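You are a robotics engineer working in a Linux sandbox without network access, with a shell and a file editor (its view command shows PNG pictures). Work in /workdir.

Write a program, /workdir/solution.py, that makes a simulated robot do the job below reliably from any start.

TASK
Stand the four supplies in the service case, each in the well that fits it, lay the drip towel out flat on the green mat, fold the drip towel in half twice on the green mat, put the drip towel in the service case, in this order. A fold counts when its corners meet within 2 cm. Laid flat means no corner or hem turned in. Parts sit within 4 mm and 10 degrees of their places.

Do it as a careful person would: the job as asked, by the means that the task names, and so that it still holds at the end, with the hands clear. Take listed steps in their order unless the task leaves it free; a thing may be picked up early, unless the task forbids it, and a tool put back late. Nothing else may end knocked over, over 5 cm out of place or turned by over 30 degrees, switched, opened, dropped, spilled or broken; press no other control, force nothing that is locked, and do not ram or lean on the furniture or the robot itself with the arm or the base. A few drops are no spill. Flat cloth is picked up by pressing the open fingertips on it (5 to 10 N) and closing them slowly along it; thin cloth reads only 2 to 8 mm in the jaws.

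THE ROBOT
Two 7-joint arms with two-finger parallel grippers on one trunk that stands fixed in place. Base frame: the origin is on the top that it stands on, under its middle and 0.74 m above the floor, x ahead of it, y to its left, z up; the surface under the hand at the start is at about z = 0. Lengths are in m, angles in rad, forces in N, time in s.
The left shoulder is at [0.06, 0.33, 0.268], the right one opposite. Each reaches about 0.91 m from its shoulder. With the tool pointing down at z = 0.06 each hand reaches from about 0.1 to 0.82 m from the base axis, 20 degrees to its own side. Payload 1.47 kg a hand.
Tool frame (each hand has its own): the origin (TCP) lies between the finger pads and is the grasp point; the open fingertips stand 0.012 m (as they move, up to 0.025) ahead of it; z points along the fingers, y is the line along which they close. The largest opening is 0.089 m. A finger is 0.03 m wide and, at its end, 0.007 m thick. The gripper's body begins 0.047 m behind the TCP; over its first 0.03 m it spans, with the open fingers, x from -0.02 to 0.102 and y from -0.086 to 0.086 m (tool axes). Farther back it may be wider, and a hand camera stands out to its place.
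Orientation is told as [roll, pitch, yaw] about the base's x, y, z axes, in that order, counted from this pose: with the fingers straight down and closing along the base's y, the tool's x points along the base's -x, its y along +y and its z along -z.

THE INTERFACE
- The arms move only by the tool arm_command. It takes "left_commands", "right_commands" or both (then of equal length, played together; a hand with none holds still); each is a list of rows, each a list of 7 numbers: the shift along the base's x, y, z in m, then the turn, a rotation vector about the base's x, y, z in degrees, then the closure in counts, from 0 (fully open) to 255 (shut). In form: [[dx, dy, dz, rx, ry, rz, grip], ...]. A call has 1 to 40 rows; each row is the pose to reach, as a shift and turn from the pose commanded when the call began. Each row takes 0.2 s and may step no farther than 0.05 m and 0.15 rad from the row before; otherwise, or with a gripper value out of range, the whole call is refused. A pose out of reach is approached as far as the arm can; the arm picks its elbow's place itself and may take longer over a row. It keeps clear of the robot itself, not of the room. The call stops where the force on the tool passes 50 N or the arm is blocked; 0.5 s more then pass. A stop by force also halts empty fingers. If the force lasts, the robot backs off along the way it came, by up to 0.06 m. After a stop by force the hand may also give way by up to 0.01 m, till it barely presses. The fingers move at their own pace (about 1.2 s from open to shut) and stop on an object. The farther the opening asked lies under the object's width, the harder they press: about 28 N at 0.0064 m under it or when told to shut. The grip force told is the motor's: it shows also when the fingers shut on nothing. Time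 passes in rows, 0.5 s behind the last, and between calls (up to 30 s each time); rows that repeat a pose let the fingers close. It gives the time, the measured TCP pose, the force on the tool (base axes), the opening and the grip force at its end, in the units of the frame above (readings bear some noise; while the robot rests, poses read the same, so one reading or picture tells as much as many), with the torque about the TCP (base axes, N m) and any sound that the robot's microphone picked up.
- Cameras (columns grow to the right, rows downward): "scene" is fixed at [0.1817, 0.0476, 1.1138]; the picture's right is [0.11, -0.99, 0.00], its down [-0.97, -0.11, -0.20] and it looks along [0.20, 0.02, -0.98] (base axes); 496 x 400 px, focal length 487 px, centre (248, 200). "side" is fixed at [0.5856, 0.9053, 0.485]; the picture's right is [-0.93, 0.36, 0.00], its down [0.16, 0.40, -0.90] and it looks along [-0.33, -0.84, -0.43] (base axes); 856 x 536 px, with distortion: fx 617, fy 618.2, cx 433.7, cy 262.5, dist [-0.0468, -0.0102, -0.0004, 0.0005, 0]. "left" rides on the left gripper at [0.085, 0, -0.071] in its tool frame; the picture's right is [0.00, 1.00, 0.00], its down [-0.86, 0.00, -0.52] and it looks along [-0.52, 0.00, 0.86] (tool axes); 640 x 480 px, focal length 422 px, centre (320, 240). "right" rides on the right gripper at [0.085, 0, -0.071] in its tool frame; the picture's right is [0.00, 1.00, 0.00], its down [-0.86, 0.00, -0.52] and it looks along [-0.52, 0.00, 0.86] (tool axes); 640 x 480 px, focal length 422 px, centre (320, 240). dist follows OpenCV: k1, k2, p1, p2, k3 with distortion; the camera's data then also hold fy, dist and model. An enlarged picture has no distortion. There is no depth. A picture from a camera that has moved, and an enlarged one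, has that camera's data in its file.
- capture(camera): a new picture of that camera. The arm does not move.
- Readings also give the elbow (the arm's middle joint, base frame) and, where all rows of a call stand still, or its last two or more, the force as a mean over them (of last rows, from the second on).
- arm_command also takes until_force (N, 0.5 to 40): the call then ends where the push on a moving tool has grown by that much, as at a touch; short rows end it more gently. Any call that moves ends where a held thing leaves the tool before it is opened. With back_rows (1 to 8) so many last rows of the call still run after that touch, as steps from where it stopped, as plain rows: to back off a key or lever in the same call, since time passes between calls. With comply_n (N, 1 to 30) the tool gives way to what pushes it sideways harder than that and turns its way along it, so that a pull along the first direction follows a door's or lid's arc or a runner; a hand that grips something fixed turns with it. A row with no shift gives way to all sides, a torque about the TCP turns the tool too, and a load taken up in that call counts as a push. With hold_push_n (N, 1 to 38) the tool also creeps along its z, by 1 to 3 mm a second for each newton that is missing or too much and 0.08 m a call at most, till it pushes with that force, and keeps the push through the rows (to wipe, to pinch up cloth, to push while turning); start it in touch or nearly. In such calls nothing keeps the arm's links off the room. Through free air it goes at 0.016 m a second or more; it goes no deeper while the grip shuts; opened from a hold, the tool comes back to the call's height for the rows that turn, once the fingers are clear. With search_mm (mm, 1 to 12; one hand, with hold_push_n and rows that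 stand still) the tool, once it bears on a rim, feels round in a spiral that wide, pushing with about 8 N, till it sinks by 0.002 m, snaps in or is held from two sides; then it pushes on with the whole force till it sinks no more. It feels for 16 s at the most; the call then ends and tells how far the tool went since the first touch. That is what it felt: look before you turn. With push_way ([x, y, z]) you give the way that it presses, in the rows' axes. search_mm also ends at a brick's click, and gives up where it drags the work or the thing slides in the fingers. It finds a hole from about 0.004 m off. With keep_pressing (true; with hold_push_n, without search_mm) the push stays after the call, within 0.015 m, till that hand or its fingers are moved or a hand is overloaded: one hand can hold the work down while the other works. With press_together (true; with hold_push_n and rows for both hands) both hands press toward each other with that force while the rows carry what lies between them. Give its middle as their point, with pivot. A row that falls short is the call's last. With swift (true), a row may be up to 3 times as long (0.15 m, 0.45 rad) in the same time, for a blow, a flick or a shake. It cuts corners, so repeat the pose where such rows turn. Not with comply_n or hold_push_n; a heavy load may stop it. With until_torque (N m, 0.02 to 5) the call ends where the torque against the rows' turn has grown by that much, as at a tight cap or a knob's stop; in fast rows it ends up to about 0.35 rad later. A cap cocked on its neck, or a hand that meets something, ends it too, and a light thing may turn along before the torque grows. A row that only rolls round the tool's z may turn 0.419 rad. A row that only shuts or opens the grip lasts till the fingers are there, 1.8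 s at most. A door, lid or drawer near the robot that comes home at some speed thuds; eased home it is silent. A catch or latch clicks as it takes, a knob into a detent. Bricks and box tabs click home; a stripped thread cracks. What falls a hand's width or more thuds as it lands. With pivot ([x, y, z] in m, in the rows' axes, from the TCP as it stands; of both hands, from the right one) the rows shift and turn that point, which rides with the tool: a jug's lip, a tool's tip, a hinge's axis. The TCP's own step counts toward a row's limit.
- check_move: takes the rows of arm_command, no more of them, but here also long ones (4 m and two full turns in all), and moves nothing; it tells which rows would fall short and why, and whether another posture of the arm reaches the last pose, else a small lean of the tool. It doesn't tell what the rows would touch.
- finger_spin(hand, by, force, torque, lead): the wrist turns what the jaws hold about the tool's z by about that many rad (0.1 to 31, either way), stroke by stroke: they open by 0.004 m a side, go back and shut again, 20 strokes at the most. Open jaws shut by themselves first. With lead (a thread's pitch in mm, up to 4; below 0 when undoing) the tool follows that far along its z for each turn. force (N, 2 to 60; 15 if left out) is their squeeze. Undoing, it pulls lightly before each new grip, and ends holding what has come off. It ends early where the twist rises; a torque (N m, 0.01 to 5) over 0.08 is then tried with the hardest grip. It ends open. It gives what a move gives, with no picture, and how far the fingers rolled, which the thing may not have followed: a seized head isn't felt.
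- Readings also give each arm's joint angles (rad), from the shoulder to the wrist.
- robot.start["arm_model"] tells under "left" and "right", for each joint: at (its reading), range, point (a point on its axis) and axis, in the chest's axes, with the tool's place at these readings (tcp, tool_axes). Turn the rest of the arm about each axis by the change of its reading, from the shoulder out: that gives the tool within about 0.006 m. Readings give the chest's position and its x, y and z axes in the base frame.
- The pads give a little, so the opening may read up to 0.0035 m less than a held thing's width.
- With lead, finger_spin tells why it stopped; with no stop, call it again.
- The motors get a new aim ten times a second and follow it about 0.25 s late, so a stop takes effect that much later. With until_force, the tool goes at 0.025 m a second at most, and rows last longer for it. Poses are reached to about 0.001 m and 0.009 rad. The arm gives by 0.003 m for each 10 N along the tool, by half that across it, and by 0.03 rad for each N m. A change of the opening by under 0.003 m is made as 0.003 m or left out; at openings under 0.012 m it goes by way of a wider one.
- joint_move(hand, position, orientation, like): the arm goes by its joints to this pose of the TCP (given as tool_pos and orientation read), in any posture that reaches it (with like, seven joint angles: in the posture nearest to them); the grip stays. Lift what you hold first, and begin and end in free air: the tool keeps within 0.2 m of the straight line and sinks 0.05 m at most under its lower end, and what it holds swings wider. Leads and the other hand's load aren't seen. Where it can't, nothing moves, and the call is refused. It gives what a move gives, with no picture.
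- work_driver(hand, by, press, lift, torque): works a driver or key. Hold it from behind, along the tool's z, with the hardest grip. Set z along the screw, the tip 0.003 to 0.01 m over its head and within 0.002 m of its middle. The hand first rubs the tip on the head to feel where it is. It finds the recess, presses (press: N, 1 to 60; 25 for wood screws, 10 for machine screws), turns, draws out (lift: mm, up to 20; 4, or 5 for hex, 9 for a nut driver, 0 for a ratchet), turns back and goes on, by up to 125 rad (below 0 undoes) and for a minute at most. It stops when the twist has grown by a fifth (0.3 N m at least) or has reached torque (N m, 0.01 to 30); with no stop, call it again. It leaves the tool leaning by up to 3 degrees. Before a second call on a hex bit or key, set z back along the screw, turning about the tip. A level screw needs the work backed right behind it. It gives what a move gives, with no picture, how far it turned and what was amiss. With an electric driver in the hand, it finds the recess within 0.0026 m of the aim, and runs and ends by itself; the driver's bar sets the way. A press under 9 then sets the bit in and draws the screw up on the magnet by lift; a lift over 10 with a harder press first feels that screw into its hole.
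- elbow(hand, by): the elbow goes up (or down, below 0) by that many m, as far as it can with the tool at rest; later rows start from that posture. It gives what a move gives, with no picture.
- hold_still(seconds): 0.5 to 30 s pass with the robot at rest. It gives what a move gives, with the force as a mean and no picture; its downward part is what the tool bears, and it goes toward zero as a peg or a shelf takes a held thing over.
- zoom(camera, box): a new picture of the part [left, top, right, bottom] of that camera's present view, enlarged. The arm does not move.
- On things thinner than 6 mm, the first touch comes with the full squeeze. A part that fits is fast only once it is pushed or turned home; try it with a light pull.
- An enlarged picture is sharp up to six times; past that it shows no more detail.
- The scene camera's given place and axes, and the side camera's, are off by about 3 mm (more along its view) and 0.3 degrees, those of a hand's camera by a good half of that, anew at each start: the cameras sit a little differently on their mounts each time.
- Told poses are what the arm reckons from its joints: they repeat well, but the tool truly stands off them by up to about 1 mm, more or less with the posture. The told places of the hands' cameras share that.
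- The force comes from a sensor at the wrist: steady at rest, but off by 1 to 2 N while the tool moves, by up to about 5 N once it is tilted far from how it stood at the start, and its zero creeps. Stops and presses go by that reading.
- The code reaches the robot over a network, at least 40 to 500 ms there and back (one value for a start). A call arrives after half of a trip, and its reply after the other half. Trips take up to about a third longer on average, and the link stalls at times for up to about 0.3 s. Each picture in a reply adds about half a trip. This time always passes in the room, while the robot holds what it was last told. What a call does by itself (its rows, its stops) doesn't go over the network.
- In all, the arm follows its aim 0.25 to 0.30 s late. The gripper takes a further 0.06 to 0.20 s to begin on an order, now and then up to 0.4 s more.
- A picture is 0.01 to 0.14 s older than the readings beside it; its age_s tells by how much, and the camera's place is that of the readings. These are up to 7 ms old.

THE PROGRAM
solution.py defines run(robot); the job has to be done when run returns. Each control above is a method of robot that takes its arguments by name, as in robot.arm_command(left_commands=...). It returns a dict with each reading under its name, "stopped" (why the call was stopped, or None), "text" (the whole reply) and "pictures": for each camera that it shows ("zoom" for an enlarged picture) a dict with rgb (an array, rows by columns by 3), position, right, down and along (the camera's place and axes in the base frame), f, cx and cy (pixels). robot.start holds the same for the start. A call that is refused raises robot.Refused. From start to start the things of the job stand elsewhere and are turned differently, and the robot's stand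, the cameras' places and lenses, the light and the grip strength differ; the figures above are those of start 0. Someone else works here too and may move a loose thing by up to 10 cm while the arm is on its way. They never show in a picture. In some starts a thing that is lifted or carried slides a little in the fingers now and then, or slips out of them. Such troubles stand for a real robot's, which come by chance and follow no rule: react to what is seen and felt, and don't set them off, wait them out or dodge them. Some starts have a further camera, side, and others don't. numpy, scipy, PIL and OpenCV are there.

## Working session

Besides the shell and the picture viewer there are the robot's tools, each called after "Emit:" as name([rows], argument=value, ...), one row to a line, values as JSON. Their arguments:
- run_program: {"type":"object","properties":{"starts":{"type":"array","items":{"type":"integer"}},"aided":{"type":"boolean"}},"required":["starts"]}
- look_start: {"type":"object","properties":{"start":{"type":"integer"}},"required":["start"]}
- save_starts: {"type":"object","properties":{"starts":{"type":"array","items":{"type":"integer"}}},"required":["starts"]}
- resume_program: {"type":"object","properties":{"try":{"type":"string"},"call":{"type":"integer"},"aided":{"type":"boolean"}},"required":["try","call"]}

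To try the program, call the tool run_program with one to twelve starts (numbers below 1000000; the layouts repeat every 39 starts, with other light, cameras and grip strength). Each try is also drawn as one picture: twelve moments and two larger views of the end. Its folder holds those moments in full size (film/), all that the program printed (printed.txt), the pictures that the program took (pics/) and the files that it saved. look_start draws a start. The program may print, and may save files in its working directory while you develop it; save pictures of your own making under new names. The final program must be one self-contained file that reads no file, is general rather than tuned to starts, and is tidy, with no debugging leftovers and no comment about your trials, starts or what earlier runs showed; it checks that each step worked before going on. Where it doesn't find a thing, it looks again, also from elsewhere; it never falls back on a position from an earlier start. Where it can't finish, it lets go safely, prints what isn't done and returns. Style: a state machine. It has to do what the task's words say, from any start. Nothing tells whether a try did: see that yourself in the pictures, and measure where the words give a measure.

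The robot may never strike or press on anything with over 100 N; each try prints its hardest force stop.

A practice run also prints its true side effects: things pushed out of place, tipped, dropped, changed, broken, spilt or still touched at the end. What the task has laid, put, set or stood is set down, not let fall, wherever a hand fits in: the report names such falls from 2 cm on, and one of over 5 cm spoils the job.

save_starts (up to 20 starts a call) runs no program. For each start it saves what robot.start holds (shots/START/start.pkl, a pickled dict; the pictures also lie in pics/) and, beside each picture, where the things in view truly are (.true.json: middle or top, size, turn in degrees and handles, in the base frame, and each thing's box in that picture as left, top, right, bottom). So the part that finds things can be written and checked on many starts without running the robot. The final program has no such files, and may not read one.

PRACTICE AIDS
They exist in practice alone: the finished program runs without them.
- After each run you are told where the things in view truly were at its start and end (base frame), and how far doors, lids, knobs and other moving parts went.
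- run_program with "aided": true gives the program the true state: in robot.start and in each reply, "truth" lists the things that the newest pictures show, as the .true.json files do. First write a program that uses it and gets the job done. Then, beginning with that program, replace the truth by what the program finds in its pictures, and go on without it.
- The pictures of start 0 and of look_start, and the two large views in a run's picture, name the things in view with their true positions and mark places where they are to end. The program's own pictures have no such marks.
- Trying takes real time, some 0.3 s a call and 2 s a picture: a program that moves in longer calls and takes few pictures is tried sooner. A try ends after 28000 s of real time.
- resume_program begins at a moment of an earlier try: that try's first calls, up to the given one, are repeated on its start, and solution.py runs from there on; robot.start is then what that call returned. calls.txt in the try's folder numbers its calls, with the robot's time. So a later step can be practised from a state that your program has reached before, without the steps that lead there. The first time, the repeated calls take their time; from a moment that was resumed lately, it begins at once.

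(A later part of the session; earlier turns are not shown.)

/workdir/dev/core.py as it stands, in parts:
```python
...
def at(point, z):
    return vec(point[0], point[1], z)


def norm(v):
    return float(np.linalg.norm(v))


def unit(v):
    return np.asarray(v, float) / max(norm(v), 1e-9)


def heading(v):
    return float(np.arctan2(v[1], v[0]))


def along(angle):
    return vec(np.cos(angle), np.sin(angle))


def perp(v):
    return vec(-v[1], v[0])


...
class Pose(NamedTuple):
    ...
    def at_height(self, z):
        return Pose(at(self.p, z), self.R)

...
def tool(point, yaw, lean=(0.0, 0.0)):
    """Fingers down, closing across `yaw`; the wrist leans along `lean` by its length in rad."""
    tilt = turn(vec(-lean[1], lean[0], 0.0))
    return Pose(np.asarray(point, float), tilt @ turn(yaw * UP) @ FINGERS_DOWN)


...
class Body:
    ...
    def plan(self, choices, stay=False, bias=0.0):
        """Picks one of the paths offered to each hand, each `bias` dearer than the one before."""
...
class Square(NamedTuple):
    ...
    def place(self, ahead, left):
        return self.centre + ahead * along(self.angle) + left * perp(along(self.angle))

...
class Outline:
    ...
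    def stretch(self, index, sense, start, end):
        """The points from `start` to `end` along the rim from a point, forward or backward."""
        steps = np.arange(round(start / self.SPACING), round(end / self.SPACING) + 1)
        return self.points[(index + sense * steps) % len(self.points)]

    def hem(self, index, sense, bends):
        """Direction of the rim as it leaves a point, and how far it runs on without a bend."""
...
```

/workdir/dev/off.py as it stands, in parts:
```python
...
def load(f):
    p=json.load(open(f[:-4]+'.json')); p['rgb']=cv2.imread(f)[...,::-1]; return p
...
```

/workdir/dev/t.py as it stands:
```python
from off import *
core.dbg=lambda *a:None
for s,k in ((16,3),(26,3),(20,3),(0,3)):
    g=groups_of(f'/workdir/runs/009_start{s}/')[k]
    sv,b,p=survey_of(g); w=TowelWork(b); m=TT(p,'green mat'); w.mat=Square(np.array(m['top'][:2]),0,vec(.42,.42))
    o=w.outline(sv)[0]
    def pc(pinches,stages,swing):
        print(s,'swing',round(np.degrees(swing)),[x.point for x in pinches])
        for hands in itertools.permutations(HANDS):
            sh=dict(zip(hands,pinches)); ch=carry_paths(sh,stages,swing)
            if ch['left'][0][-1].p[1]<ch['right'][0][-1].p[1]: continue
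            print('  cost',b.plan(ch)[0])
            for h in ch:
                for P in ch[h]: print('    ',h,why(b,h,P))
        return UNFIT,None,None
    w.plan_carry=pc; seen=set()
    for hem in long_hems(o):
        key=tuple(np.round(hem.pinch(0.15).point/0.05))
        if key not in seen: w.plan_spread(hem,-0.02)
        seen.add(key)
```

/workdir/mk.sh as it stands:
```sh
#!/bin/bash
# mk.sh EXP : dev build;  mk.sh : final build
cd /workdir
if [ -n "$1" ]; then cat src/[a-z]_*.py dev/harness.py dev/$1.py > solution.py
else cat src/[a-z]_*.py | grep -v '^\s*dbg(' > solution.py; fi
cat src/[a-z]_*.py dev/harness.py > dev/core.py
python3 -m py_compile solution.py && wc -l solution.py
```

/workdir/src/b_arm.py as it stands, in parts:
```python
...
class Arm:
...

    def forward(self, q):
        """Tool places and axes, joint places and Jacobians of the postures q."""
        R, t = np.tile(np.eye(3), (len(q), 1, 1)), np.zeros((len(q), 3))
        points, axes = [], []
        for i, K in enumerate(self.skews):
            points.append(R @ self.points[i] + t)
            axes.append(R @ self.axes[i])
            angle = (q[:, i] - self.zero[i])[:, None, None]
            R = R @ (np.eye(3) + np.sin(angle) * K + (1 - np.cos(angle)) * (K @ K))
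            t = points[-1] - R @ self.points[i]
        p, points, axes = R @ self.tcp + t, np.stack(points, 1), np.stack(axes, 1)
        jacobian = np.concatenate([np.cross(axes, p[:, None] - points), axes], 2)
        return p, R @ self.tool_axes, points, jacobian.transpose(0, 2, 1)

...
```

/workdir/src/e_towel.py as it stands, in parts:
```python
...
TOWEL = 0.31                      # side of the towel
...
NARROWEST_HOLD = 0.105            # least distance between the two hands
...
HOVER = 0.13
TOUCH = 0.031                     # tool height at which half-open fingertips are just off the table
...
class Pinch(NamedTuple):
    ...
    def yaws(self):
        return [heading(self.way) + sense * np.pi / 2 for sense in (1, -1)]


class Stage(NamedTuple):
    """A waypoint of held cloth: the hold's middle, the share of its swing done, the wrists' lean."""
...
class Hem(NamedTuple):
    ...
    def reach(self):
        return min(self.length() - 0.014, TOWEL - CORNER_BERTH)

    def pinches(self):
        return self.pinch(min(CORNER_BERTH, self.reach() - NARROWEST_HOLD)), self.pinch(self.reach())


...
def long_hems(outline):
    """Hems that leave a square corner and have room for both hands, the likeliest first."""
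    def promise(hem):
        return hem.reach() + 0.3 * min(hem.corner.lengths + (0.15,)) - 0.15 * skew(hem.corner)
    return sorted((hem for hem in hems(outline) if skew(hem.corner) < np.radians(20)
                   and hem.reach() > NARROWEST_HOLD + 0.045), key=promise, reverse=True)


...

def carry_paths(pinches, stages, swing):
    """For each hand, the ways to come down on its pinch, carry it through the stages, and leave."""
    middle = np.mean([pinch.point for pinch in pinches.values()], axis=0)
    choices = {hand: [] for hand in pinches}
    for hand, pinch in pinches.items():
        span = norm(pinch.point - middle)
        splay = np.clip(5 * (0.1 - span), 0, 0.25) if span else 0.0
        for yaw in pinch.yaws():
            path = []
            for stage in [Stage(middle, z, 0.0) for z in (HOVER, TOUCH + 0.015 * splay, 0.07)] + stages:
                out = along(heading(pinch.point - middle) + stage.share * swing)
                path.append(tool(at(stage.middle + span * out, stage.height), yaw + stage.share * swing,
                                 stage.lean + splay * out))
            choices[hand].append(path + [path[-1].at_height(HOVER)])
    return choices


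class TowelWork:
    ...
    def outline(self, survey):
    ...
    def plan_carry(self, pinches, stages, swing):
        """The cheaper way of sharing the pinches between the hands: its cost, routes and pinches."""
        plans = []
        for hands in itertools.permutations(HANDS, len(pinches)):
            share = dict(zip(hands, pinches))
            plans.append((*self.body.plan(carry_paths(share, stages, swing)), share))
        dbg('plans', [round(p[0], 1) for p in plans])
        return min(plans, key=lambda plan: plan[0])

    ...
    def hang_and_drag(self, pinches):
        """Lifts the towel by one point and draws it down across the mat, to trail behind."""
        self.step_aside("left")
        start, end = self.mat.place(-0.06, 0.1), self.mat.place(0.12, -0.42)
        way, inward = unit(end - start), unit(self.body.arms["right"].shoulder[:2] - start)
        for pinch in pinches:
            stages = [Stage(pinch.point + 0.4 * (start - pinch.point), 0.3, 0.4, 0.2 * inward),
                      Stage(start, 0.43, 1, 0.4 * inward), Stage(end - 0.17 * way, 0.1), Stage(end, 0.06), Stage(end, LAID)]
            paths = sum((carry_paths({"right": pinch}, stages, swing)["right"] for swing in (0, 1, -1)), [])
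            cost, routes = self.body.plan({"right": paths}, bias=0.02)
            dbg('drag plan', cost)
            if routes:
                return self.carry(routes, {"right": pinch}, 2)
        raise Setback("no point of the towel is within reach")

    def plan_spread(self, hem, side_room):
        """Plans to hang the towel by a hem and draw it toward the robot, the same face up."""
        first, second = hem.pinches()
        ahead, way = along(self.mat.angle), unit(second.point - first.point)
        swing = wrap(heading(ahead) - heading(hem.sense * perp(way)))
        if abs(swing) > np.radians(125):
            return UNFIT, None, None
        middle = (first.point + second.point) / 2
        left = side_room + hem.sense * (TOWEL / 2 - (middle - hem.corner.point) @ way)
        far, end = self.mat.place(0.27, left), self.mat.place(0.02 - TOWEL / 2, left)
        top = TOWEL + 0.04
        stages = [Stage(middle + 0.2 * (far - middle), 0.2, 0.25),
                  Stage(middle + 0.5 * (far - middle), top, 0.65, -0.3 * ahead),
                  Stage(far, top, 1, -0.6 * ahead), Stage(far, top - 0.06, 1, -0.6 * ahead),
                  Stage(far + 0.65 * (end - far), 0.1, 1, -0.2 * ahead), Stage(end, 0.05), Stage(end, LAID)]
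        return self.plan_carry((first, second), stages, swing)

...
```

View /workdir/start0/pics/000_side.png

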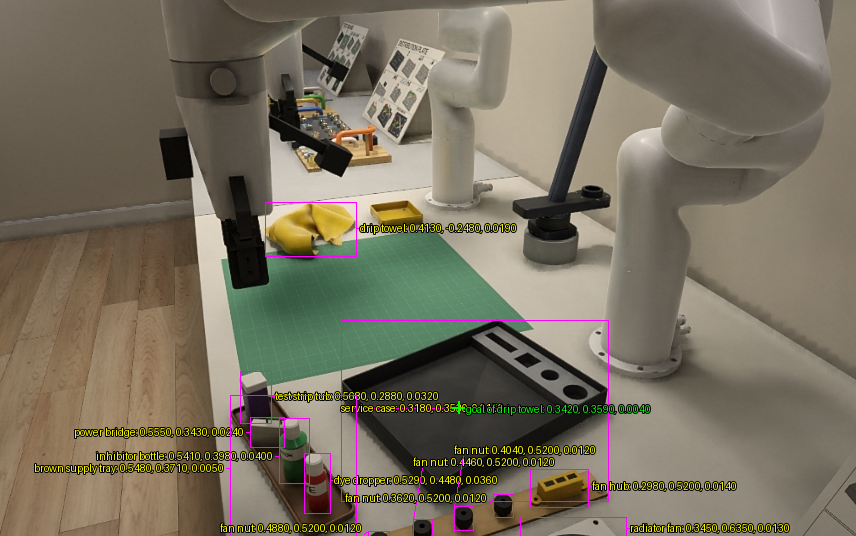

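```bash
cd /workdir && ./mk.sh exp10 && cd dev && time python3 t.py; cat /workdir/shots/0/pics/*scene*.true.json | python3 -c "
import json,sys
for t in json.load(sys.stdin): print(t)" 2>/dev/null | cut -c1-600; ls /workdir/shots/0/pics
```

```text
972 solution.py
16 swing 1 [array([ 0.246, -0.009]), array([ 0.242, -0.199])]
  cost 1.2569410393097462
     left row 0/28 at [ 0.246 -0.009  0.13 ] {}
     left row 25/28 at [ 0.235 -0.007  0.033] {}
     right row 0/28 at [ 0.242 -0.199  0.13 ] {'back': 0.3}
     right row 0/28 at [ 0.242 -0.199  0.13 ] {'back': 0.3}
16 swing 90 [array([0.294, 0.033]), array([0.487, 0.032])]
  cost 5.285310151566413
     right row 25/28 at [ 0.235 -0.203  0.033] {'q4max': 0.5}
     right row 23/28 at [ 0.282 -0.203  0.067] {'q4': 0.2, 'q4max': 1001.4, 'elbowz': 0.2}
     left row 2/28 at [0.487 0.032 0.031] {}
     left row 25/28 at [ 0.235 -0.01   0.033] {}
16 swing -90 [array([ 0.478, -0.253]), array([ 0.287, -0.253])]
  cost 1000.0
     right row 24/28 at [ 0.235 -0.203  0.05 ] {'q5': 1001.5}
     right row 27/28 at [ 0.235 -0.203  0.13 ] {'back': 0.3}
     left row 2/28 at [ 0.287 -0.253  0.031] {}
     left row 12/28 at [ 0.551 -0.055  0.35 ] {'q7': 1002.4}
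26 swing -91 [array([ 0.295, -0.348]), array([ 0.488, -0.346])]
  cost 1000.0
     left row 25/28 at [ 0.235 -0.107  0.033] {'q2': 0.6, 'low': 1.0, 'elbowz': 0.3}
     left row 1/28 at [ 0.295 -0.348  0.081] {'elbowy': 0.3, 'pole': 0.9, 'miss': 1000.0}
     right row 22/28 at [ 0.329 -0.3    0.083] {'q4': 0.3, 'q4max': 1001.7, 'back': 1001.3, 'col0': 0.3}
     right row 25/28 at [ 0.235 -0.3    0.033] {'q4max': 0.8, 'col0': 0.3}
26 swing 1 [array([ 0.245, -0.299]), array([ 0.248, -0.109])]
  cost 1000.0
     right row 11/28 at [ 0.492 -0.301  0.35 ] {'q5': 1001.1, 'jerk': 1001.2, 'miss': 1000.0}
     right row 26/28 at [ 0.235 -0.302  0.082] {'q5': 0.2, 'q4max': 0.4, 'col0': 0.3, 'jerk': 0.2, 'miss': 1000.0}
     left row 14/28 at [ 0.64  -0.112  0.35 ] {}
     left row 25/28 at [ 0.235 -0.112  0.033] {}
26 swing 90 [array([ 0.489, -0.065]), array([ 0.297, -0.063])]
  cost 1000.0
     left row 14/28 at [ 0.64  -0.106  0.35 ] {}
     left row 25/28 at [ 0.235 -0.106  0.033] {}
     right row 25/28 at [ 0.235 -0.299  0.033] {'q4max': 1001.0, 'col0': 0.3}
     right row 22/28 at [ 0.329 -0.299  0.083] {'q4': 0.2, 'q4max': 1001.5, 'back': 0.2, 'col0': 0.2}
20 swing 111 [array([0.426, 0.117]), array([0.248, 0.187])]
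  cost 1000.0
     left row 28/29 at [0.185 0.143 0.13 ] {'back': 0.4}
     left row 27/29 at [0.185 0.143 0.082] {'q5': 0.3, 'jerk': 1001.7, 'miss': 1000.0}
     right row 11/29 at [0.403 0.026 0.35 ] {'q6': 0.7}
     right row 25/29 at [ 0.185 -0.047  0.05 ] {'q4max': 0.3}
20 swing 3 [array([0.189, 0.142]), array([ 0.181, -0.049])]
  cost 6.146628014722648
     left row 26/28 at [0.185 0.143 0.082] {'q1': 0.6, 'q5': 0.3, 'jerk': 1001.8, 'miss': 1000.0}
     left row 10/28 at [0.389 0.143 0.35 ] {'q6': 0.7}
     right row 2/28 at [ 0.181 -0.049  0.031] {'pole': 0.3}
     right row 9/28 at [ 0.355 -0.049  0.312] {'q5': 0.3}
20 swing 111 [array([0.241, 0.188]), array([0.418, 0.12 ])]
  cost 1000.0
     right row 11/29 at [0.4   0.023 0.35 ] {'q6': 0.6}
     right row 25/29 at [ 0.185 -0.056  0.05 ] {'q4max': 0.4}
     left row 28/29 at [0.185 0.133 0.13 ] {'back': 0.4}
     left row 28/29 at [0.185 0.133 0.13 ] {'q5': 0.2, 'miss': 1000.0}
20 swing -67 [array([ 0.297, -0.136]), array([ 0.187, -0.089])]
  cost 1000.0
     right row 23/26 at [ 0.185 -0.053  0.033] {'pole': 0.3}
     right row 25/26 at [ 0.185 -0.053  0.13 ] {'back': 0.3}
     left row 24/28 at [0.185 0.067 0.05 ] {'q4max': 1001.3, 'elbowz': 0.2}
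     left row 0/28 at [ 0.187 -0.089  0.13 ] {'pole': 1001.1}
0 swing 20 [array([ 0.31 , -0.063]), array([0.375, 0.118])]
  cost 1000.0
     right row 23/27 at [ 0.235 -0.105  0.05 ] {'q7': 0.7, 'q4max': 1001.3}
     right row 24/27 at [ 0.235 -0.105  0.033] {'q4max': 0.6}
     left row 23/26 at [0.235 0.087 0.033] {'q4max': 0.4}
     left row 23/26 at [0.235 0.087 0.033] {'q4max': 1001.0}
time_s
things
000_left.json
000_left.png
000_left.true.json
000_right.json
000_right.png
000_right.true.json
000_scene.json
000_scene.png
000_scene.true.json
000_side.json
000_side.png
000_side.true.json
real	0m16.178s
user	0m16.094s
sys	0m0.319s
```

```bash
cd /workdir && python3 - <<'E'
import re
p='src/e_towel.py'; s=open(p).read()
s=s.replace('''def carry_paths(pinches, stages, swing):
    """For each hand, the ways to come down on its pinch, carry it through the stages, and leave."""
    middle = np.mean([pinch.point for pinch in pinches.values()], axis=0)
    choices = {hand: [] for hand in pinches}
    for hand, pinch in pinches.items():
        span = norm(pinch.point - middle)
        splay = np.clip(5 * (0.1 - span), 0, 0.25) if span else 0.0
        for yaw in pinch.yaws():
            path = []
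            for stage in [Stage(middle, z, 0.0) for z in (HOVER, TOUCH + 0.015 * splay, 0.07)] + stages:
                out = along(heading(pinch.point - middle) + stage.share * swing)
                path.append(tool(at(stage.middle + span * out, stage.height), yaw + stage.share * swing,
                                 stage.lean + splay * out))
            choices[hand].append(path + [path[-1].at_height(HOVER)])
    return choices
''','''def carry_paths(arms, pinches, stages, swing):
    """For each hand, the ways to come down on its pinch, carry it through the stages, and leave."""
    middle = np.mean([pinch.point for pinch in pinches.values()], axis=0)
    choices = {hand: [] for hand in pinches}
    for hand, pinch in pinches.items():
        span = norm(pinch.point - middle)
        splay = np.clip(5 * (0.1 - span), 0, 0.25) if span else 0.0
        lean = splay * unit(pinch.point - middle) + arms[hand].elbow_room(pinch.point)
        lean = np.clip(lean @ perp(pinch.way), -0.25, 0.25) * perp(pinch.way)
        for yaw in pinch.yaws():
            path = [tool(at(pinch.point, z), yaw, lean) for z in (HOVER, TOUCH + 0.015 * norm(lean), 0.07)]
            for stage in stages:
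                out = along(heading(pinch.point - middle) + stage.share * swing)
                point = stage.middle + span * out
                path.append(tool(at(point, stage.height), yaw + stage.share * swing,
                                 stage.lean + splay * out + arms[hand].elbow_room(point)))
            choices[hand].append(path + [path[-1].at_height(HOVER)])
    return choices
''')
s=s.replace("carry_paths(share, stages, swing)","carry_paths(self.body.arms, share, stages, swing)")
s=s.replace('carry_paths({"right": pinch}, stages, swing)','carry_paths(self.body.arms, {"right": pinch}, stages, swing)')
s=s.replace("Stage(far + 0.65 * (end - far), 0.1, 1, -0.2 * ahead)","Stage(far + 0.65 * (end - far), 0.1)")
s=s.replace("self.mat.place(0.02 - TOWEL / 2, left)","self.mat.place(0.035 - TOWEL / 2, left)")
s=s.replace('''    def pinches(self):
        return self.pinch(min''','''    def bow(self):
        """How far the rim strays from a straight line."""
        points = self.outline.stretch(self.corner.index, self.sense, 0.01, self.reach())
        return np.abs((points - points[0]) @ perp(unit(points[-1] - points[0]))).max()

    def pinches(self):
        return self.pinch(min''')
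s=s.replace("and hem.reach() > NARROWEST_HOLD + 0.045), key","and hem.reach() > NARROWEST_HOLD + 0.045 and hem.bow() < 0.014), key")
open(p,'w').write(s)
p='src/b_arm.py'; s=open(p).read()
s=s.replace('''    def forward(self, q):''','''    def elbow_room(self, point):
        """The lean of the wrist that eases the elbow at a point near the shoulder."""
        offset = point[:2] - self.shoulder[:2]
        return np.clip(3 * (0.32 - norm(offset)), 0, 0.45) * unit(offset)

    def forward(self, q):''')
open(p,'w').write(s)
E
./mk.sh exp10; cd dev; sed -i 's/carry_paths(sh,/carry_paths(b.arms,sh,/' t.py; python3 t.py
```

```text
985 solution.py
16 swing 1 [array([ 0.246, -0.009]), array([ 0.242, -0.199])]
  cost 1.371439489155779
     left row 21/28 at [ 0.387 -0.007  0.1  ] {}
     left row 15/28 at [ 0.64  -0.007  0.29 ] {}
     right row 0/28 at [ 0.242 -0.199  0.13 ] {'back': 0.3}
     right row 27/28 at [ 0.25  -0.198  0.13 ] {'q5': 0.3}
16 swing 90 [array([0.294, 0.033]), array([0.487, 0.032])]
  cost 5.6047601005861765
     right row 10/28 at [ 0.465 -0.119  0.35 ] {'q6': 0.3}
     right row 25/28 at [ 0.25  -0.203  0.033] {'q4max': 0.4}
     left row 2/28 at [0.487 0.032 0.031] {}
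     left row 2/28 at [0.487 0.032 0.031] {}
16 swing -90 [array([ 0.478, -0.253]), array([ 0.287, -0.253])]
  cost 5.511097453131537
     right row 14/28 at [ 0.64  -0.203  0.35 ] {'q1': 0.5}
     right row 10/28 at [ 0.561 -0.262  0.35 ] {'q6': 0.2}
     left row 2/28 at [ 0.287 -0.253  0.031] {}
     left row 12/28 at [ 0.551 -0.055  0.35 ] {'q7': 1002.4}
26 swing -91 [array([ 0.295, -0.348]), array([ 0.488, -0.346])]
  cost 1000.0
     left row 25/28 at [ 0.25  -0.107  0.033] {'q2': 0.7, 'low': 1001.1, 'elbowz': 300.3}
     left row 1/28 at [ 0.295 -0.348  0.081] {'elbowy': 0.3, 'pole': 0.9, 'miss': 1000.0}
     right row 27/28 at [ 0.25 -0.3   0.13] {'q5': 0.6}
     right row 10/28 at [ 0.567 -0.358  0.35 ] {'q6': 0.4}
26 swing 1 [array([ 0.245, -0.299]), array([ 0.248, -0.109])]
  cost 5.011601703861411
     right row 2/28 at [ 0.245 -0.299  0.031] {'q4max': 0.6, 'col0': 0.2}
     right row 2/28 at [ 0.245 -0.299  0.031] {'q4max': 0.8, 'col0': 0.2}
     left row 14/28 at [ 0.64  -0.112  0.35 ] {}
     left row 25/28 at [ 0.25  -0.112  0.033] {}
26 swing 90 [array([ 0.489, -0.065]), array([ 0.297, -0.063])]
  cost 3.211451098254085
     left row 14/28 at [ 0.64  -0.106  0.35 ] {}
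     left row 15/28 at [ 0.64  -0.106  0.29 ] {}
     right row 6/28 at [ 0.353 -0.128  0.2  ] {}
     right row 25/28 at [ 0.25  -0.299  0.033] {'q4max': 0.5}
20 swing 111 [array([0.426, 0.117]), array([0.248, 0.187])]
  cost 1000.0
     left row 26/29 at [0.2   0.143 0.033] {'q4max': 0.4}
     left row 26/29 at [0.2   0.143 0.033] {'q7': 0.2, 'q4max': 1001.0}
     right row 11/29 at [0.403 0.026 0.35 ] {'q6': 0.7}
     right row 26/29 at [ 0.2   -0.047  0.033] {'q4max': 0.2}
20 swing 3 [array([0.189, 0.142]), array([ 0.181, -0.049])]
  cost 4.7876994632451195
     left row 2/28 at [0.189 0.142 0.034] {'q4max': 0.9}
     left row 2/28 at [0.189 0.142 0.034] {'pole': 0.3}
     right row 2/28 at [ 0.181 -0.049  0.031] {'pole': 0.4}
     right row 2/28 at [ 0.181 -0.049  0.031] {'q4max': 0.3}
20 swing 111 [array([0.241, 0.188]), array([0.418, 0.12 ])]
  cost 1000.0
     right row 11/29 at [0.4   0.023 0.35 ] {'q6': 0.6}
     right row 26/29 at [ 0.2   -0.056  0.033] {'q4max': 0.2}
     left row 26/29 at [0.2   0.133 0.033] {'q4max': 0.4}
     left row 26/29 at [0.2   0.133 0.033] {'q4max': 1001.1}
20 swing -67 [array([ 0.297, -0.136]), array([ 0.187, -0.089])]
  cost 1000.0
     right row 9/26 at [ 0.44  -0.108  0.35 ] {'q6': 0.2}
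     right row 25/26 at [ 0.2   -0.053  0.13 ] {}
     left row 24/28 at [0.2   0.067 0.05 ] {'q4max': 0.8}
     left row 0/28 at [ 0.187 -0.089  0.13 ] {'pole': 1001.1}
0 swing 20 [array([ 0.31 , -0.063]), array([0.375, 0.118])]
  cost 1.7736745962150287
     right row 24/27 at [ 0.25  -0.105  0.033] {'q4max': 0.8}
     right row 24/27 at [ 0.25  -0.105  0.033] {'q4max': 0.2}
     left row 23/26 at [0.25  0.087 0.033] {'q4max': 0.2}
     left row 23/26 at [0.25  0.087 0.033] {'q4max': 0.7}
```

```bash
cd /workdir && sed -i 's/np.clip(3 \* (0.32 - norm(offset)), 0, 0.45)/np.clip(2.5 * (0.38 - norm(offset)), 0, 0.45)/' src/b_arm.py && ./mk.sh exp10; cd dev; python3 t.py | grep -E 'swing|cost' | paste - - 
```

```text
985 solution.py
16 swing 1 [array([ 0.246, -0.009]), array([ 0.242, -0.199])]	  cost 1.4953959911356391
16 swing 90 [array([0.294, 0.033]), array([0.487, 0.032])]	  cost 5.316541111178247
16 swing -90 [array([ 0.478, -0.253]), array([ 0.287, -0.253])]	  cost 5.0782802456308875
26 swing -91 [array([ 0.295, -0.348]), array([ 0.488, -0.346])]	  cost 1000.0
26 swing 1 [array([ 0.245, -0.299]), array([ 0.248, -0.109])]	  cost 5.3946922013432
26 swing 90 [array([ 0.489, -0.065]), array([ 0.297, -0.063])]	  cost 2.9396132103353576
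20 swing 111 [array([0.426, 0.117]), array([0.248, 0.187])]	  cost 1000.0
20 swing 3 [array([0.189, 0.142]), array([ 0.181, -0.049])]	  cost 1000.0
20 swing 111 [array([0.241, 0.188]), array([0.418, 0.12 ])]	  cost 1000.0
20 swing -67 [array([ 0.297, -0.136]), array([ 0.187, -0.089])]	  cost 1000.0
0 swing 20 [array([ 0.31 , -0.063]), array([0.375, 0.118])]	  cost 2.295118610488945
```

```bash
cd /workdir && python3 - <<'E'
p='src/e_towel.py'; s=open(p).read()
s=s.replace('''        lean = splay * unit(pinch.point - middle) + arms[hand].elbow_room(pinch.point)
        lean = np.clip(lean @ perp(pinch.way), -0.25, 0.25) * perp(pinch.way)
        for yaw in pinch.yaws():
''','''        for ease, yaw in itertools.product((0.5, 1.0), pinch.yaws()):
            lean = splay * unit(pinch.point - middle) + ease * arms[hand].elbow_room(pinch.point)
            lean = np.clip(lean @ perp(pinch.way), -0.25, 0.25) * perp(pinch.way)
''')
s=s.replace("stage.lean + splay * out + arms[hand].elbow_room(point)","stage.lean + splay * out + ease * arms[hand].elbow_room(point)")
s=s.replace('for swing in (0, 1, -1)), [])\n            cost, routes = self.body.plan({"right": paths}, bias=0.02)','for swing in (0, 1, -1)), [])\n            cost, routes = self.body.plan({"right": paths}, bias=0.01)')
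open(p,'w').write(s)
E
./mk.sh exp10; cd dev; time python3 t.py | grep -A20 '^20 swing 3'
```

```text
985 solution.py
20 swing 3 [array([0.189, 0.142]), array([ 0.181, -0.049])]
  cost 6.458757316827967
     left row 7/28 at [0.299 0.143 0.237] {'q5': 1001.4}
     left row 2/28 at [0.189 0.142 0.033] {'pole': 0.2}
     left row 2/28 at [0.189 0.142 0.035] {'q4max': 0.6}
     left row 11/28 at [0.439 0.143 0.35 ] {'jerk': 0.4, 'miss': 1000.0}
     right row 2/28 at [ 0.181 -0.049  0.032] {'pole': 0.2}
     right row 2/28 at [ 0.181 -0.049  0.032] {'q4max': 0.2}
     right row 2/28 at [ 0.181 -0.049  0.033] {}
     right row 2/28 at [ 0.181 -0.049  0.033] {}
20 swing 111 [array([0.241, 0.188]), array([0.418, 0.12 ])]
  cost 1000.0
     right row 11/29 at [0.4   0.023 0.35 ] {'q6': 0.6}
     right row 26/29 at [ 0.2   -0.056  0.033] {}
     right row 11/29 at [0.4   0.023 0.35 ] {'q6': 0.6}
     right row 2/29 at [0.241 0.188 0.031] {}
     left row 0/29 at [0.418 0.12  0.13 ] {}
     left row 25/29 at [0.2   0.133 0.05 ] {'q4': 0.2, 'q4max': 1001.4}
     left row 26/29 at [0.2   0.133 0.033] {}
     left row 26/29 at [0.2   0.133 0.033] {'q4max': 0.5}
20 swing -67 [array([ 0.297, -0.136]), array([ 0.187, -0.089])]
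real	0m24.172s
user	0m23.589s
sys	0m0.272s
```

Emit:
run_program(starts=[0,1,2,3,4,5,6,13,16,20,26,36], aided=true)

```text
start 0: the program ran to its end; ended at 319 s after 124 calls; force stops 0; side effects: none; picture: runs/017_start0/film.png
truly, at the start (base frame, m): service case middle [0.318, 0.353, 0.015], turned -75.0 degrees; inhibitor bottle middle [0.541, 0.398, 0.04], turned 104.0 degrees; dye dropper middle [0.529, 0.448, 0.036], turned 104.0 degrees; test strip tub middle [0.568, 0.288, 0.032], turned 104.0 degrees; power bridge middle [0.555, 0.343, 0.024], turned 154.0 degrees; drip towel middle [0.413, -0.248, 0.019], its own corners [[0.484, -0.247, 0.001], [0.403, -0.164, 0.001], [0.355, -0.176, 0.001], [0.382, -0.396, 0.002]], 29% lying open; green mat top [0.37, 0.015, 0.0], turned -90.0 degrees; service case top [0.342, 0.359, 0.004], turned -75.0 degrees; brown supply tray middle [0.548, 0.371, 0.005], turned 104.0 degrees; fan nut middle [0.488, 0.52, 0.012], turned -90.0 degrees; fan nut middle [0.446, 0.52, 0.012], turned -90.0 degrees; fan nut middle [0.404, 0.52, 0.012], turned -90.0 degrees; fan nut middle [0.362, 0.52, 0.012], turned -90.0 degrees; finger guard middle [0.51, 0.645, 0.008], turned 95.0 degrees; fan hub middle [0.298, 0.52, 0.014], turned 90.0 degrees; radiator fan middle [0.345, 0.635, 0.013], turned 94.0 degrees
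truly, at the end (base frame, m): service case middle [0.318, 0.353, 0.015], turned -75.0 degrees; inhibitor bottle middle [0.541, 0.398, 0.04], turned 104.0 degrees; dye dropper middle [0.529, 0.448, 0.036], turned 104.0 degrees; test strip tub middle [0.568, 0.288, 0.032], turned 104.0 degrees; power bridge middle [0.555, 0.343, 0.024], turned 154.0 degrees; drip towel middle [0.443, -0.268, 0.012], its own corners [[0.382, -0.193, 0.02], [0.456, -0.075, 0.004], [0.446, -0.219, 0.001], [0.528, -0.453, 0.006]], 36% lying open; green mat top [0.37, 0.015, 0.0], turned -90.0 degrees; service case top [0.342, 0.359, 0.004], turned -75.0 degrees

start 1: the program ran to its end; ended at 300 s after 127 calls; force stops 0; side effects: none; picture: runs/017_start1/film.png
truly, at the start (base frame, m): service case middle [0.297, 0.148, 0.015], turned 117.0 degrees; inhibitor bottle middle [0.552, 0.167, 0.04], turned 99.0 degrees; dye dropper middle [0.545, 0.218, 0.036], turned 99.0 degrees; test strip tub middle [0.569, 0.055, 0.032], turned 99.0 degrees; power bridge middle [0.561, 0.112, 0.024], turned 149.0 degrees; drip towel middle [0.468, -0.461, 0.019], its own corners [[0.523, -0.518, 0.003], [0.503, -0.407, 0.001], [0.443, -0.357, 0.003], [0.333, -0.539, 0.001]], 28% lying open; green mat top [0.37, -0.185, 0.0], turned -90.0 degrees; service case top [0.275, 0.137, 0.004], turned 117.0 degrees; brown supply tray middle [0.557, 0.139, 0.005], turned 99.0 degrees; fan nut middle [0.362, 0.32, 0.012], turned -90.0 degrees; fan nut middle [0.404, 0.32, 0.012], turned -90.0 degrees; fan nut middle [0.446, 0.32, 0.012], turned -90.0 degrees; fan hub middle [0.298, 0.32, 0.014], turned 90.0 degrees; fan nut middle [0.488, 0.32, 0.012], turned -90.0 degrees
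truly, at the end (base frame, m): service case middle [0.297, 0.148, 0.015], turned 117.0 degrees; inhibitor bottle middle [0.552, 0.167, 0.04], turned 99.0 degrees; dye dropper middle [0.545, 0.218, 0.036], turned 99.0 degrees; test strip tub middle [0.569, 0.055, 0.032], turned 99.0 degrees; power bridge middle [0.561, 0.112, 0.024], turned 149.0 degrees; drip towel middle [0.423, -0.437, 0.01], its own corners [[0.395, -0.362, 0.016], [0.441, -0.255, 0.014], [0.402, -0.359, 0.018], [0.465, -0.629, 0.006]], 33% lying open; green mat top [0.37, -0.185, 0.0], turned -90.0 degrees; service case top [0.275, 0.137, 0.004], turned 117.0 degrees

start 2: the program ran to its end; ended at 339 s after 150 calls; force stops 0; side effects: none; picture: runs/017_start2/film.png
truly, at the start (base frame, m): service case middle [0.29, 0.319, 0.015], turned 76.0 degrees; inhibitor bottle middle [0.55, 0.309, 0.04], turned 96.0 degrees; dye dropper middle [0.544, 0.361, 0.036], turned 96.0 degrees; test strip tub middle [0.561, 0.197, 0.032], turned 96.0 degrees; power bridge middle [0.555, 0.253, 0.024], turned 146.0 degrees; drip towel middle [0.427, -0.332, 0.018], its own corners [[0.493, -0.332, 0.001], [0.421, -0.263, 0.001], [0.376, -0.252, 0.001], [0.389, -0.46, 0.002]], 27% lying open; green mat top [0.37, -0.035, 0.0], turned -90.0 degrees; service case top [0.266, 0.325, 0.004], turned 76.0 degrees; brown supply tray middle [0.552, 0.281, 0.005], turned 96.0 degrees; fan nut middle [0.446, 0.47, 0.012], turned -90.0 degrees; fan nut middle [0.404, 0.47, 0.012], turned -90.0 degrees; fan nut middle [0.488, 0.47, 0.012], turned -90.0 degrees; fan nut middle [0.362, 0.47, 0.012], turned -90.0 degrees; fan hub middle [0.298, 0.47, 0.014], turned 90.0 degrees;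 radiator fan middle [0.345, 0.585, 0.013], turned 94.0 degrees; finger guard middle [0.51, 0.595, 0.008], turned 95.0 degrees
truly, at the end (base frame, m): service case middle [0.29, 0.319, 0.015], turned 76.0 degrees; inhibitor bottle middle [0.55, 0.309, 0.04], turned 96.0 degrees; dye dropper middle [0.544, 0.361, 0.036], turned 96.0 degrees; test strip tub middle [0.561, 0.197, 0.032], turned 96.0 degrees; power bridge middle [0.555, 0.253, 0.024], turned 146.0 degrees; drip towel middle [0.413, -0.046, 0.009], its own corners [[0.313, -0.098, 0.001], [0.418, -0.107, 0.001], [0.395, -0.147, 0.002], [0.324, -0.114, 0.005]], 28% lying open; green mat top [0.37, -0.035, 0.0], turned -90.0 degrees; service case top [0.266, 0.325, 0.004], turned 76.0 degrees; brown supply tray middle [0.552, 0.281, 0.005], turned 96.0 degrees

start 3: the program ran to its end; ended at 317 s after 134 calls; force stops 0; side effects: none; picture: runs/017_start3/film.png
truly, at the start (base frame, m): service case middle [0.355, 0.29, 0.015], turned 90.0 degrees; inhibitor bottle middle [0.544, 0.329, 0.04], turned 87.0 degrees; dye dropper middle [0.548, 0.38, 0.036], turned 87.0 degrees; test strip tub middle [0.538, 0.216, 0.032], turned 87.0 degrees; power bridge middle [0.541, 0.273, 0.024], turned 137.0 degrees; drip towel middle [0.438, -0.34, 0.019], its own corners [[0.513, -0.349, 0.001], [0.444, -0.267, 0.001], [0.37, -0.248, 0.001], [0.362, -0.46, 0.001]], 28% lying open; green mat top [0.37, -0.035, 0.0], turned -90.0 degrees; service case top [0.331, 0.29, 0.004], turned 90.0 degrees; brown supply tray middle [0.543, 0.301, 0.005], turned 87.0 degrees; fan nut middle [0.446, 0.47, 0.012], turned -90.0 degrees; fan nut middle [0.488, 0.47, 0.012], turned -90.0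 degrees; fan nut middle [0.404, 0.47, 0.012], turned -90.0 degrees; fan nut middle [0.362, 0.47, 0.012], turned -90.0 degrees; fan hub middle [0.298, 0.47, 0.014], turned 90.0 degrees; radiator fan middle [0.345, 0.585, 0.013], turned 94.0 degrees; finger guard middle [0.51, 0.595, 0.008], turned 95.0 degrees
truly, at the end (base frame, m): service case middle [0.355, 0.29, 0.015], turned 90.0 degrees; inhibitor bottle middle [0.544, 0.329, 0.04], turned 87.0 degrees; dye dropper middle [0.548, 0.38, 0.036], turned 87.0 degrees; test strip tub middle [0.538, 0.216, 0.032], turned 87.0 degrees; power bridge middle [0.541, 0.273, 0.024], turned 137.0 degrees; drip towel middle [0.309, -0.029, 0.005], its own corners [[0.329, 0.107, 0.003], [0.498, -0.046, 0.001], [0.244, -0.221, 0.001], [0.341, -0.005, 0.017]], 65% lying open; green mat top [0.37, -0.035, 0.0], turned -90.0 degrees; service case top [0.331, 0.29, 0.004], turned 90.0 degrees

start 4: the program ran to its end; ended at 266 s after 118 calls; force stops 0; side effects: none; picture: runs/017_start4/film.png
truly, at the start (base frame, m): service case middle [0.332, 0.338, 0.015], turned -152.0 degrees; inhibitor bottle middle [0.541, 0.366, 0.04], turned 95.0 degrees; dye dropper middle [0.536, 0.418, 0.036], turned 95.0 degrees; test strip tub middle [0.55, 0.253, 0.032], turned 95.0 degrees; power bridge middle [0.546, 0.31, 0.024], turned 145.0 degrees; drip towel middle [0.405, -0.298, 0.02], its own corners [[0.458, -0.345, 0.001], [0.438, -0.245, 0.001], [0.395, -0.196, 0.001], [0.272, -0.372, 0.001]], 27% lying open; green mat top [0.37, 0.015, 0.0], turned -90.0 degrees; service case top [0.343, 0.316, 0.004], turned -152.0 degrees; brown supply tray middle [0.543, 0.338, 0.005], turned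 95.0 degrees; fan nut middle [0.404, 0.52, 0.012], turned -90.0 degrees; fan nut middle [0.446, 0.52, 0.012], turned -90.0 degrees; fan nut middle [0.362, 0.52, 0.012], turned -90.0 degrees; fan nut middle [0.488, 0.52, 0.012], turned -90.0 degrees; fan hub middle [0.298, 0.52, 0.014], turned 90.0 degrees; radiator fan middle [0.345, 0.635, 0.013], turned 94.0 degrees
truly, at the end (base frame, m): service case middle [0.332, 0.338, 0.015], turned -152.0 degrees; inhibitor bottle middle [0.541, 0.366, 0.04], turned 95.0 degrees; dye dropper middle [0.536, 0.418, 0.036], turned 95.0 degrees; test strip tub middle [0.55, 0.253, 0.032], turned 95.0 degrees; power bridge middle [0.546, 0.31, 0.024], turned 145.0 degrees; drip towel middle [0.477, -0.249, 0.01], its own corners [[0.491, -0.177, 0.007], [0.437, -0.194, 0.001], [0.406, -0.135, 0.001], [0.571, -0.244, 0.002]], 27% lying open; green mat top [0.37, 0.015, 0.0], turned -90.0 degrees; service case top [0.343, 0.316, 0.004], turned -152.0 degrees

start 5: the program ran to its end; ended at 305 s after 132 calls; force stops 0; side effects: none; picture: runs/017_start5/film.png
truly, at the start (base frame, m): service case middle [0.355, 0.39, 0.015], turned 90.0 degrees; inhibitor bottle middle [0.565, 0.437, 0.04], turned 92.0 degrees; dye dropper middle [0.563, 0.489, 0.036], turned 92.0 degrees; test strip tub middle [0.569, 0.324, 0.032], turned 92.0 degrees; power bridge middle [0.567, 0.381, 0.024], turned 142.0 degrees; drip towel middle [0.423, -0.249, 0.018], its own corners [[0.495, -0.252, 0.001], [0.419, -0.181, 0.001], [0.374, -0.168, 0.001], [0.338, -0.386, 0.001]], 30% lying open; green mat top [0.37, 0.065, 0.0], turned -90.0 degrees; service case top [0.331, 0.39, 0.004], turned 90.0 degrees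; brown supply tray middle [0.566, 0.409, 0.005], turned 92.0 degrees; fan nut middle [0.362, 0.57, 0.012], turned -90.0 degrees; fan nut middle [0.404, 0.57, 0.012], turned -90.0 degrees; fan hub middle [0.298, 0.57, 0.014], turned 90.0 degrees; fan nut middle [0.446, 0.57, 0.012], turned -90.0 degrees; fan nut middle [0.488, 0.57, 0.012], turned -90.0 degrees
truly, at the end (base frame, m): service case middle [0.355, 0.39, 0.015], turned 90.0 degrees; inhibitor bottle middle [0.565, 0.437, 0.04], turned 92.0 degrees; dye dropper middle [0.563, 0.489, 0.036], turned 92.0 degrees; test strip tub middle [0.569, 0.324, 0.032], turned 92.0 degrees; power bridge middle [0.567, 0.381, 0.024], turned 142.0 degrees; drip towel middle [0.469, -0.224, 0.01], its own corners [[0.463, -0.425, 0.001], [0.552, -0.218, 0.016], [0.348, -0.076, 0.003], [0.542, -0.199, 0.001]], 41% lying open; green mat top [0.37, 0.065, 0.0], turned -90.0 degrees; service case top [0.331, 0.39, 0.004], turned 90.0 degrees; drain valve middle [0.31, -0.64, 0.024], turned -90.0 degrees

start 6: the program ran to its end; ended at 299 s after 136 calls; force stops 0; side effects: none; picture: runs/017_start6/film.png
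truly, at the start (base frame, m): service case middle [0.331, 0.337, 0.015], turned 78.0 degrees; inhibitor bottle middle [0.548, 0.366, 0.04], turned 80.0 degrees; dye dropper middle [0.557, 0.417, 0.036], turned 80.0 degrees; test strip tub middle [0.529, 0.254, 0.032], turned 80.0 degrees; power bridge middle [0.539, 0.31, 0.024], turned 130.0 degrees; drip towel middle [0.398, -0.267, 0.02], its own corners [[0.468, -0.282, 0.001], [0.403, -0.196, 0.001], [0.37, -0.17, 0.001], [0.31, -0.383, 0.004]], 28% lying open; green mat top [0.37, 0.015, 0.0], turned -90.0 degrees; service case top [0.307, 0.342, 0.004], turned 78.0 degrees; brown supply tray middle [0.543, 0.338, 0.005], turned 80.0 degrees; fan nut middle [0.404, 0.52, 0.012], turned -90.0 degrees; fan nut middle [0.362, 0.52, 0.012], turned -90.0 degrees; fan nut middle [0.446, 0.52, 0.012], turned -90.0 degrees; fan hub middle [0.298, 0.52, 0.014], turned 90.0 degrees; fan nut middle [0.488, 0.52, 0.012], turned -90.0 degrees
truly, at the end (base frame, m): service case middle [0.331, 0.337, 0.015], turned 78.0 degrees; inhibitor bottle middle [0.548, 0.366, 0.04], turned 80.0 degrees; dye dropper middle [0.557, 0.417, 0.036], turned 80.0 degrees; test strip tub middle [0.529, 0.254, 0.032], turned 80.0 degrees; power bridge middle [0.539, 0.31, 0.024], turned 130.0 degrees; drip towel middle [0.439, -0.33, 0.012], its own corners [[0.459, -0.367, 0.018], [0.46, -0.356, 0.004], [0.344, -0.175, 0.001], [0.444, -0.209, 0.005]], 36% lying open; green mat top [0.37, 0.015, 0.0], turned -90.0 degrees; service case top [0.307, 0.342, 0.004], turned 78.0 degrees; drain valve middle [0.31, -0.69, 0.024], turned -90.0 degrees; heat sensor middle [0.31, -0.73, 0.02], turned -90.0 degrees; orange bent tube middle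 [0.184, -0.724, 0.051], turned 90.0 degrees

start 13: the program ran to its end; ended at 258 s after 127 calls; force stops 0; side effects: none; picture: runs/017_start13/film.png
truly, at the start (base frame, m): service case middle [0.306, 0.233, 0.015], turned -42.0 degrees; inhibitor bottle middle [0.517, 0.286, 0.04], turned 92.0 degrees; dye dropper middle [0.515, 0.338, 0.036], turned 92.0 degrees; test strip tub middle [0.522, 0.173, 0.032], turned 92.0 degrees; power bridge middle [0.52, 0.23, 0.024], turned 142.0 degrees; drip towel middle [0.485, -0.406, 0.02], its own corners [[0.554, -0.45, 0.001], [0.522, -0.35, 0.001], [0.476, -0.311, 0.001], [0.343, -0.461, 0.001]], 24% lying open; green mat top [0.37, -0.085, 0.0], turned -90.0 degrees; service case top [0.322, 0.251, 0.004], turned -42.0 degrees; brown supply tray middle [0.518, 0.258, 0.005], turned 92.0 degrees; fan nut middle [0.362, 0.42, 0.012], turned -90.0 degrees; fan nut middle [0.404, 0.42, 0.012], turned -90.0 degrees
truly, at the end (base frame, m): service case middle [0.306, 0.233, 0.015], turned -42.0 degrees; inhibitor bottle middle [0.517, 0.286, 0.04], turned 92.0 degrees; dye dropper middle [0.515, 0.338, 0.036], turned 92.0 degrees; test strip tub middle [0.522, 0.173, 0.032], turned 92.0 degrees; power bridge middle [0.52, 0.23, 0.024], turned 142.0 degrees; drip towel middle [0.3, -0.073, 0.008], its own corners [[0.246, 0.041, 0.029], [0.238, -0.262, 0.012], [0.479, -0.083, 0.007], [0.299, 0.036, 0.001]], 51% lying open; green mat top [0.37, -0.085, 0.0], turned -90.0 degrees; service case top [0.322, 0.251, 0.004], turned -42.0 degrees; brown supply tray middle [0.518, 0.258, 0.005], turned 92.0 degrees

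start 16: the program ran to its end; ended at 300 s after 130 calls; force stops 0; side effects: none; picture: runs/017_start16/film.png
truly, at the start (base frame, m): service case middle [0.355, 0.24, 0.015], turned 90.0 degrees; inhibitor bottle middle [0.527, 0.298, 0.04], turned 90.0 degrees; dye dropper middle [0.527, 0.35, 0.036], turned 90.0 degrees; test strip tub middle [0.528, 0.185, 0.032], turned 90.0 degrees; power bridge middle [0.528, 0.242, 0.024], turned 140.0 degrees; drip towel middle [0.427, -0.384, 0.018], its own corners [[0.483, -0.433, 0.003], [0.479, -0.313, 0.001], [0.444, -0.293, 0.001], [0.278, -0.435, 0.001]], 27% lying open; green mat top [0.37, -0.085, 0.0], turned -90.0 degrees; service case top [0.331, 0.24, 0.004], turned 90.0 degrees; brown supply tray middle [0.528, 0.27, 0.005], turned 90.0 degrees; fan nut middle [0.446, 0.42, 0.012], turned -90.0 degrees; fan nut middle [0.488, 0.42, 0.012], turned -90.0 degrees; fan nut middle [0.404, 0.42, 0.012], turned -90.0 degrees; fan nut middle [0.362, 0.42, 0.012], turned -90.0 degrees; fan hub middle [0.298, 0.42, 0.014], turned 90.0 degrees; radiator fan middle [0.345, 0.535, 0.013], turned 94.0 degrees; finger guard middle [0.51, 0.545, 0.008], turned 95.0 degrees
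truly, at the end (base frame, m): service case middle [0.355, 0.24, 0.015], turned 90.0 degrees; inhibitor bottle middle [0.527, 0.298, 0.04], turned 90.0 degrees; dye dropper middle [0.527, 0.35, 0.036], turned 90.0 degrees; test strip tub middle [0.528, 0.185, 0.032], turned 90.0 degrees; power bridge middle [0.528, 0.242, 0.024], turned 140.0 degrees; drip towel middle [0.42, -0.383, 0.012], its own corners [[0.324, -0.371, 0.003], [0.423, -0.322, 0.009], [0.54, -0.478, 0.019], [0.517, -0.244, 0.001]], 46% lying open; green mat top [0.37, -0.085, 0.0], turned -90.0 degrees; service case top [0.331, 0.24, 0.004], turned 90.0 degrees

start 20: the program ran to its end; ended at 326 s after 141 calls; force stops 0; side effects: none; picture: runs/017_start20/film.png
truly, at the start (base frame, m): service case middle [0.305, 0.39, 0.015], turned 90.0 degrees; inhibitor bottle middle [0.515, 0.445, 0.04], turned 94.0 degrees; dye dropper middle [0.511, 0.496, 0.036], turned 94.0 degrees; test strip tub middle [0.523, 0.332, 0.032], turned 94.0 degrees; power bridge middle [0.519, 0.389, 0.024], turned 144.0 degrees; drip towel middle [0.386, -0.212, 0.02], its own corners [[0.445, -0.252, 0.001], [0.422, -0.15, 0.001], [0.391, -0.121, 0.001], [0.248, -0.287, 0.001]], 28% lying open; green mat top [0.32, 0.065, 0.0], turned -90.0 degrees; service case top [0.281, 0.39, 0.004], turned 90.0 degrees; brown supply tray middle [0.517, 0.417, 0.005], turned 94.0 degrees; fan nut middle [0.438, 0.57, 0.012], turned -90.0 degrees; fan nut middle [0.396, 0.57, 0.012], turned -90.0 degrees; fan nut middle [0.354, 0.57, 0.012], turned -90.0 degrees; fan nut middle [0.312, 0.57, 0.012], turned -90.0 degrees; finger guard middle [0.46, 0.695, 0.008], turned 95.0 degrees; fan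 hub middle [0.248, 0.57, 0.014], turned 90.0 degrees; radiator fan middle [0.295, 0.685, 0.013], turned 94.0 degrees
truly, at the end (base frame, m): service case middle [0.305, 0.39, 0.015], turned 90.0 degrees; inhibitor bottle middle [0.515, 0.445, 0.04], turned 94.0 degrees; dye dropper middle [0.511, 0.496, 0.036], turned 94.0 degrees; test strip tub middle [0.523, 0.332, 0.032], turned 94.0 degrees; power bridge middle [0.519, 0.389, 0.024], turned 144.0 degrees; drip towel middle [0.388, -0.215, 0.007], its own corners [[0.452, -0.424, 0.001], [0.417, -0.193, 0.002], [0.24, -0.059, 0.009], [0.45, -0.173, 0.001]], 38% lying open; green mat top [0.32, 0.065, 0.0], turned -90.0 degrees; service case top [0.281, 0.39, 0.004], turned 90.0 degrees

start 26: the program ran to its end; ended at 186 s after 97 calls; force stops 0; side effects: none; picture: runs/017_start26/film.png
truly, at the start (base frame, m): service case middle [0.266, 0.156, 0.015], turned 101.0 degrees; inhibitor bottle middle [0.507, 0.196, 0.04], turned 90.0 degrees; dye dropper middle [0.507, 0.248, 0.036], turned 90.0 degrees; test strip tub middle [0.507, 0.083, 0.032], turned 90.0 degrees; power bridge middle [0.507, 0.14, 0.024], turned 140.0 degrees; drip towel middle [0.431, -0.493, 0.019], its own corners [[0.491, -0.537, 0.001], [0.455, -0.426, 0.001], [0.402, -0.398, 0.001], [0.347, -0.609, 0.002]], 27% lying open; green mat top [0.37, -0.185, 0.0], turned -90.0 degrees; service case top [0.242, 0.151, 0.004], turned 101.0 degrees; brown supply tray middle [0.507, 0.168, 0.005], turned 90.0 degrees; fan nut middle [0.362, 0.32, 0.012], turned -90.0 degrees; fan nut middle [0.404, 0.32, 0.012], turned -90.0 degrees; fan nut middle [0.446, 0.32, 0.012], turned -90.0 degrees;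 fan hub middle [0.298, 0.32, 0.014], turned 90.0 degrees; fan nut middle [0.488, 0.32, 0.012], turned -90.0 degrees; radiator fan middle [0.345, 0.435, 0.013], turned 94.0 degrees
truly, at the end (base frame, m): service case middle [0.266, 0.156, 0.015], turned 101.0 degrees; inhibitor bottle middle [0.507, 0.196, 0.04], turned 90.0 degrees; dye dropper middle [0.507, 0.248, 0.036], turned 90.0 degrees; test strip tub middle [0.507, 0.083, 0.032], turned 90.0 degrees; power bridge middle [0.507, 0.14, 0.024], turned 140.0 degrees; drip towel middle [0.456, -0.53, 0.015], its own corners [[0.482, -0.418, 0.001], [0.508, -0.599, 0.012], [0.456, -0.543, 0.001], [0.425, -0.364, 0.001]], 33% lying open; green mat top [0.37, -0.185, 0.0], turned -90.0 degrees; service case top [0.242, 0.151, 0.004], turned 101.0 degrees

start 36: the program ran to its end; ended at 323 s after 136 calls; force stops 0; side effects: none; picture: runs/017_start36/film.png
truly, at the start (base frame, m): service case middle [0.319, 0.396, 0.015], turned 84.0 degrees; inhibitor bottle middle [0.534, 0.413, 0.04], turned 106.0 degrees; dye dropper middle [0.519, 0.463, 0.036], turned 106.0 degrees; test strip tub middle [0.565, 0.305, 0.032], turned 106.0 degrees; power bridge middle [0.549, 0.359, 0.024], turned 156.0 degrees; drip towel middle [0.389, -0.239, 0.019], its own corners [[0.458, -0.285, 0.001], [0.424, -0.178, 0.001], [0.374, -0.142, 0.001], [0.241, -0.301, 0.001]], 28% lying open; green mat top [0.37, 0.065, 0.0], turned -90.0 degrees; service case top [0.295, 0.399, 0.004], turned 84.0 degrees; brown supply tray middle [0.541, 0.386, 0.005], turned 106.0 degrees; fan nut middle [0.404, 0.57, 0.012], turned -90.0 degrees; fan nut middle [0.362, 0.57, 0.012], turned -90.0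 degrees; fan nut middle [0.446, 0.57, 0.012], turned -90.0 degrees; fan nut middle [0.488, 0.57, 0.012], turned -90.0 degrees; fan hub middle [0.298, 0.57, 0.014], turned 90.0 degrees; radiator fan middle [0.345, 0.685, 0.013], turned 94.0 degrees
truly, at the end (base frame, m): service case middle [0.319, 0.396, 0.015], turned 84.0 degrees; inhibitor bottle middle [0.534, 0.413, 0.04], turned 106.0 degrees; dye dropper middle [0.519, 0.463, 0.036], turned 106.0 degrees; test strip tub middle [0.565, 0.305, 0.032], turned 106.0 degrees; power bridge middle [0.549, 0.359, 0.024], turned 156.0 degrees; drip towel middle [0.373, 0.06, 0.003], its own corners [[0.227, -0.016, 0.012], [0.212, 0.198, 0.001], [0.523, 0.217, 0.01], [0.511, -0.093, 0.001]], 86% lying open; green mat top [0.37, 0.065, 0.0], turned -90.0 degrees; service case top [0.295, 0.399, 0.004], turned 84.0 degrees; brown supply tray middle [0.541, 0.386, 0.005], turned 106.0 degrees
```

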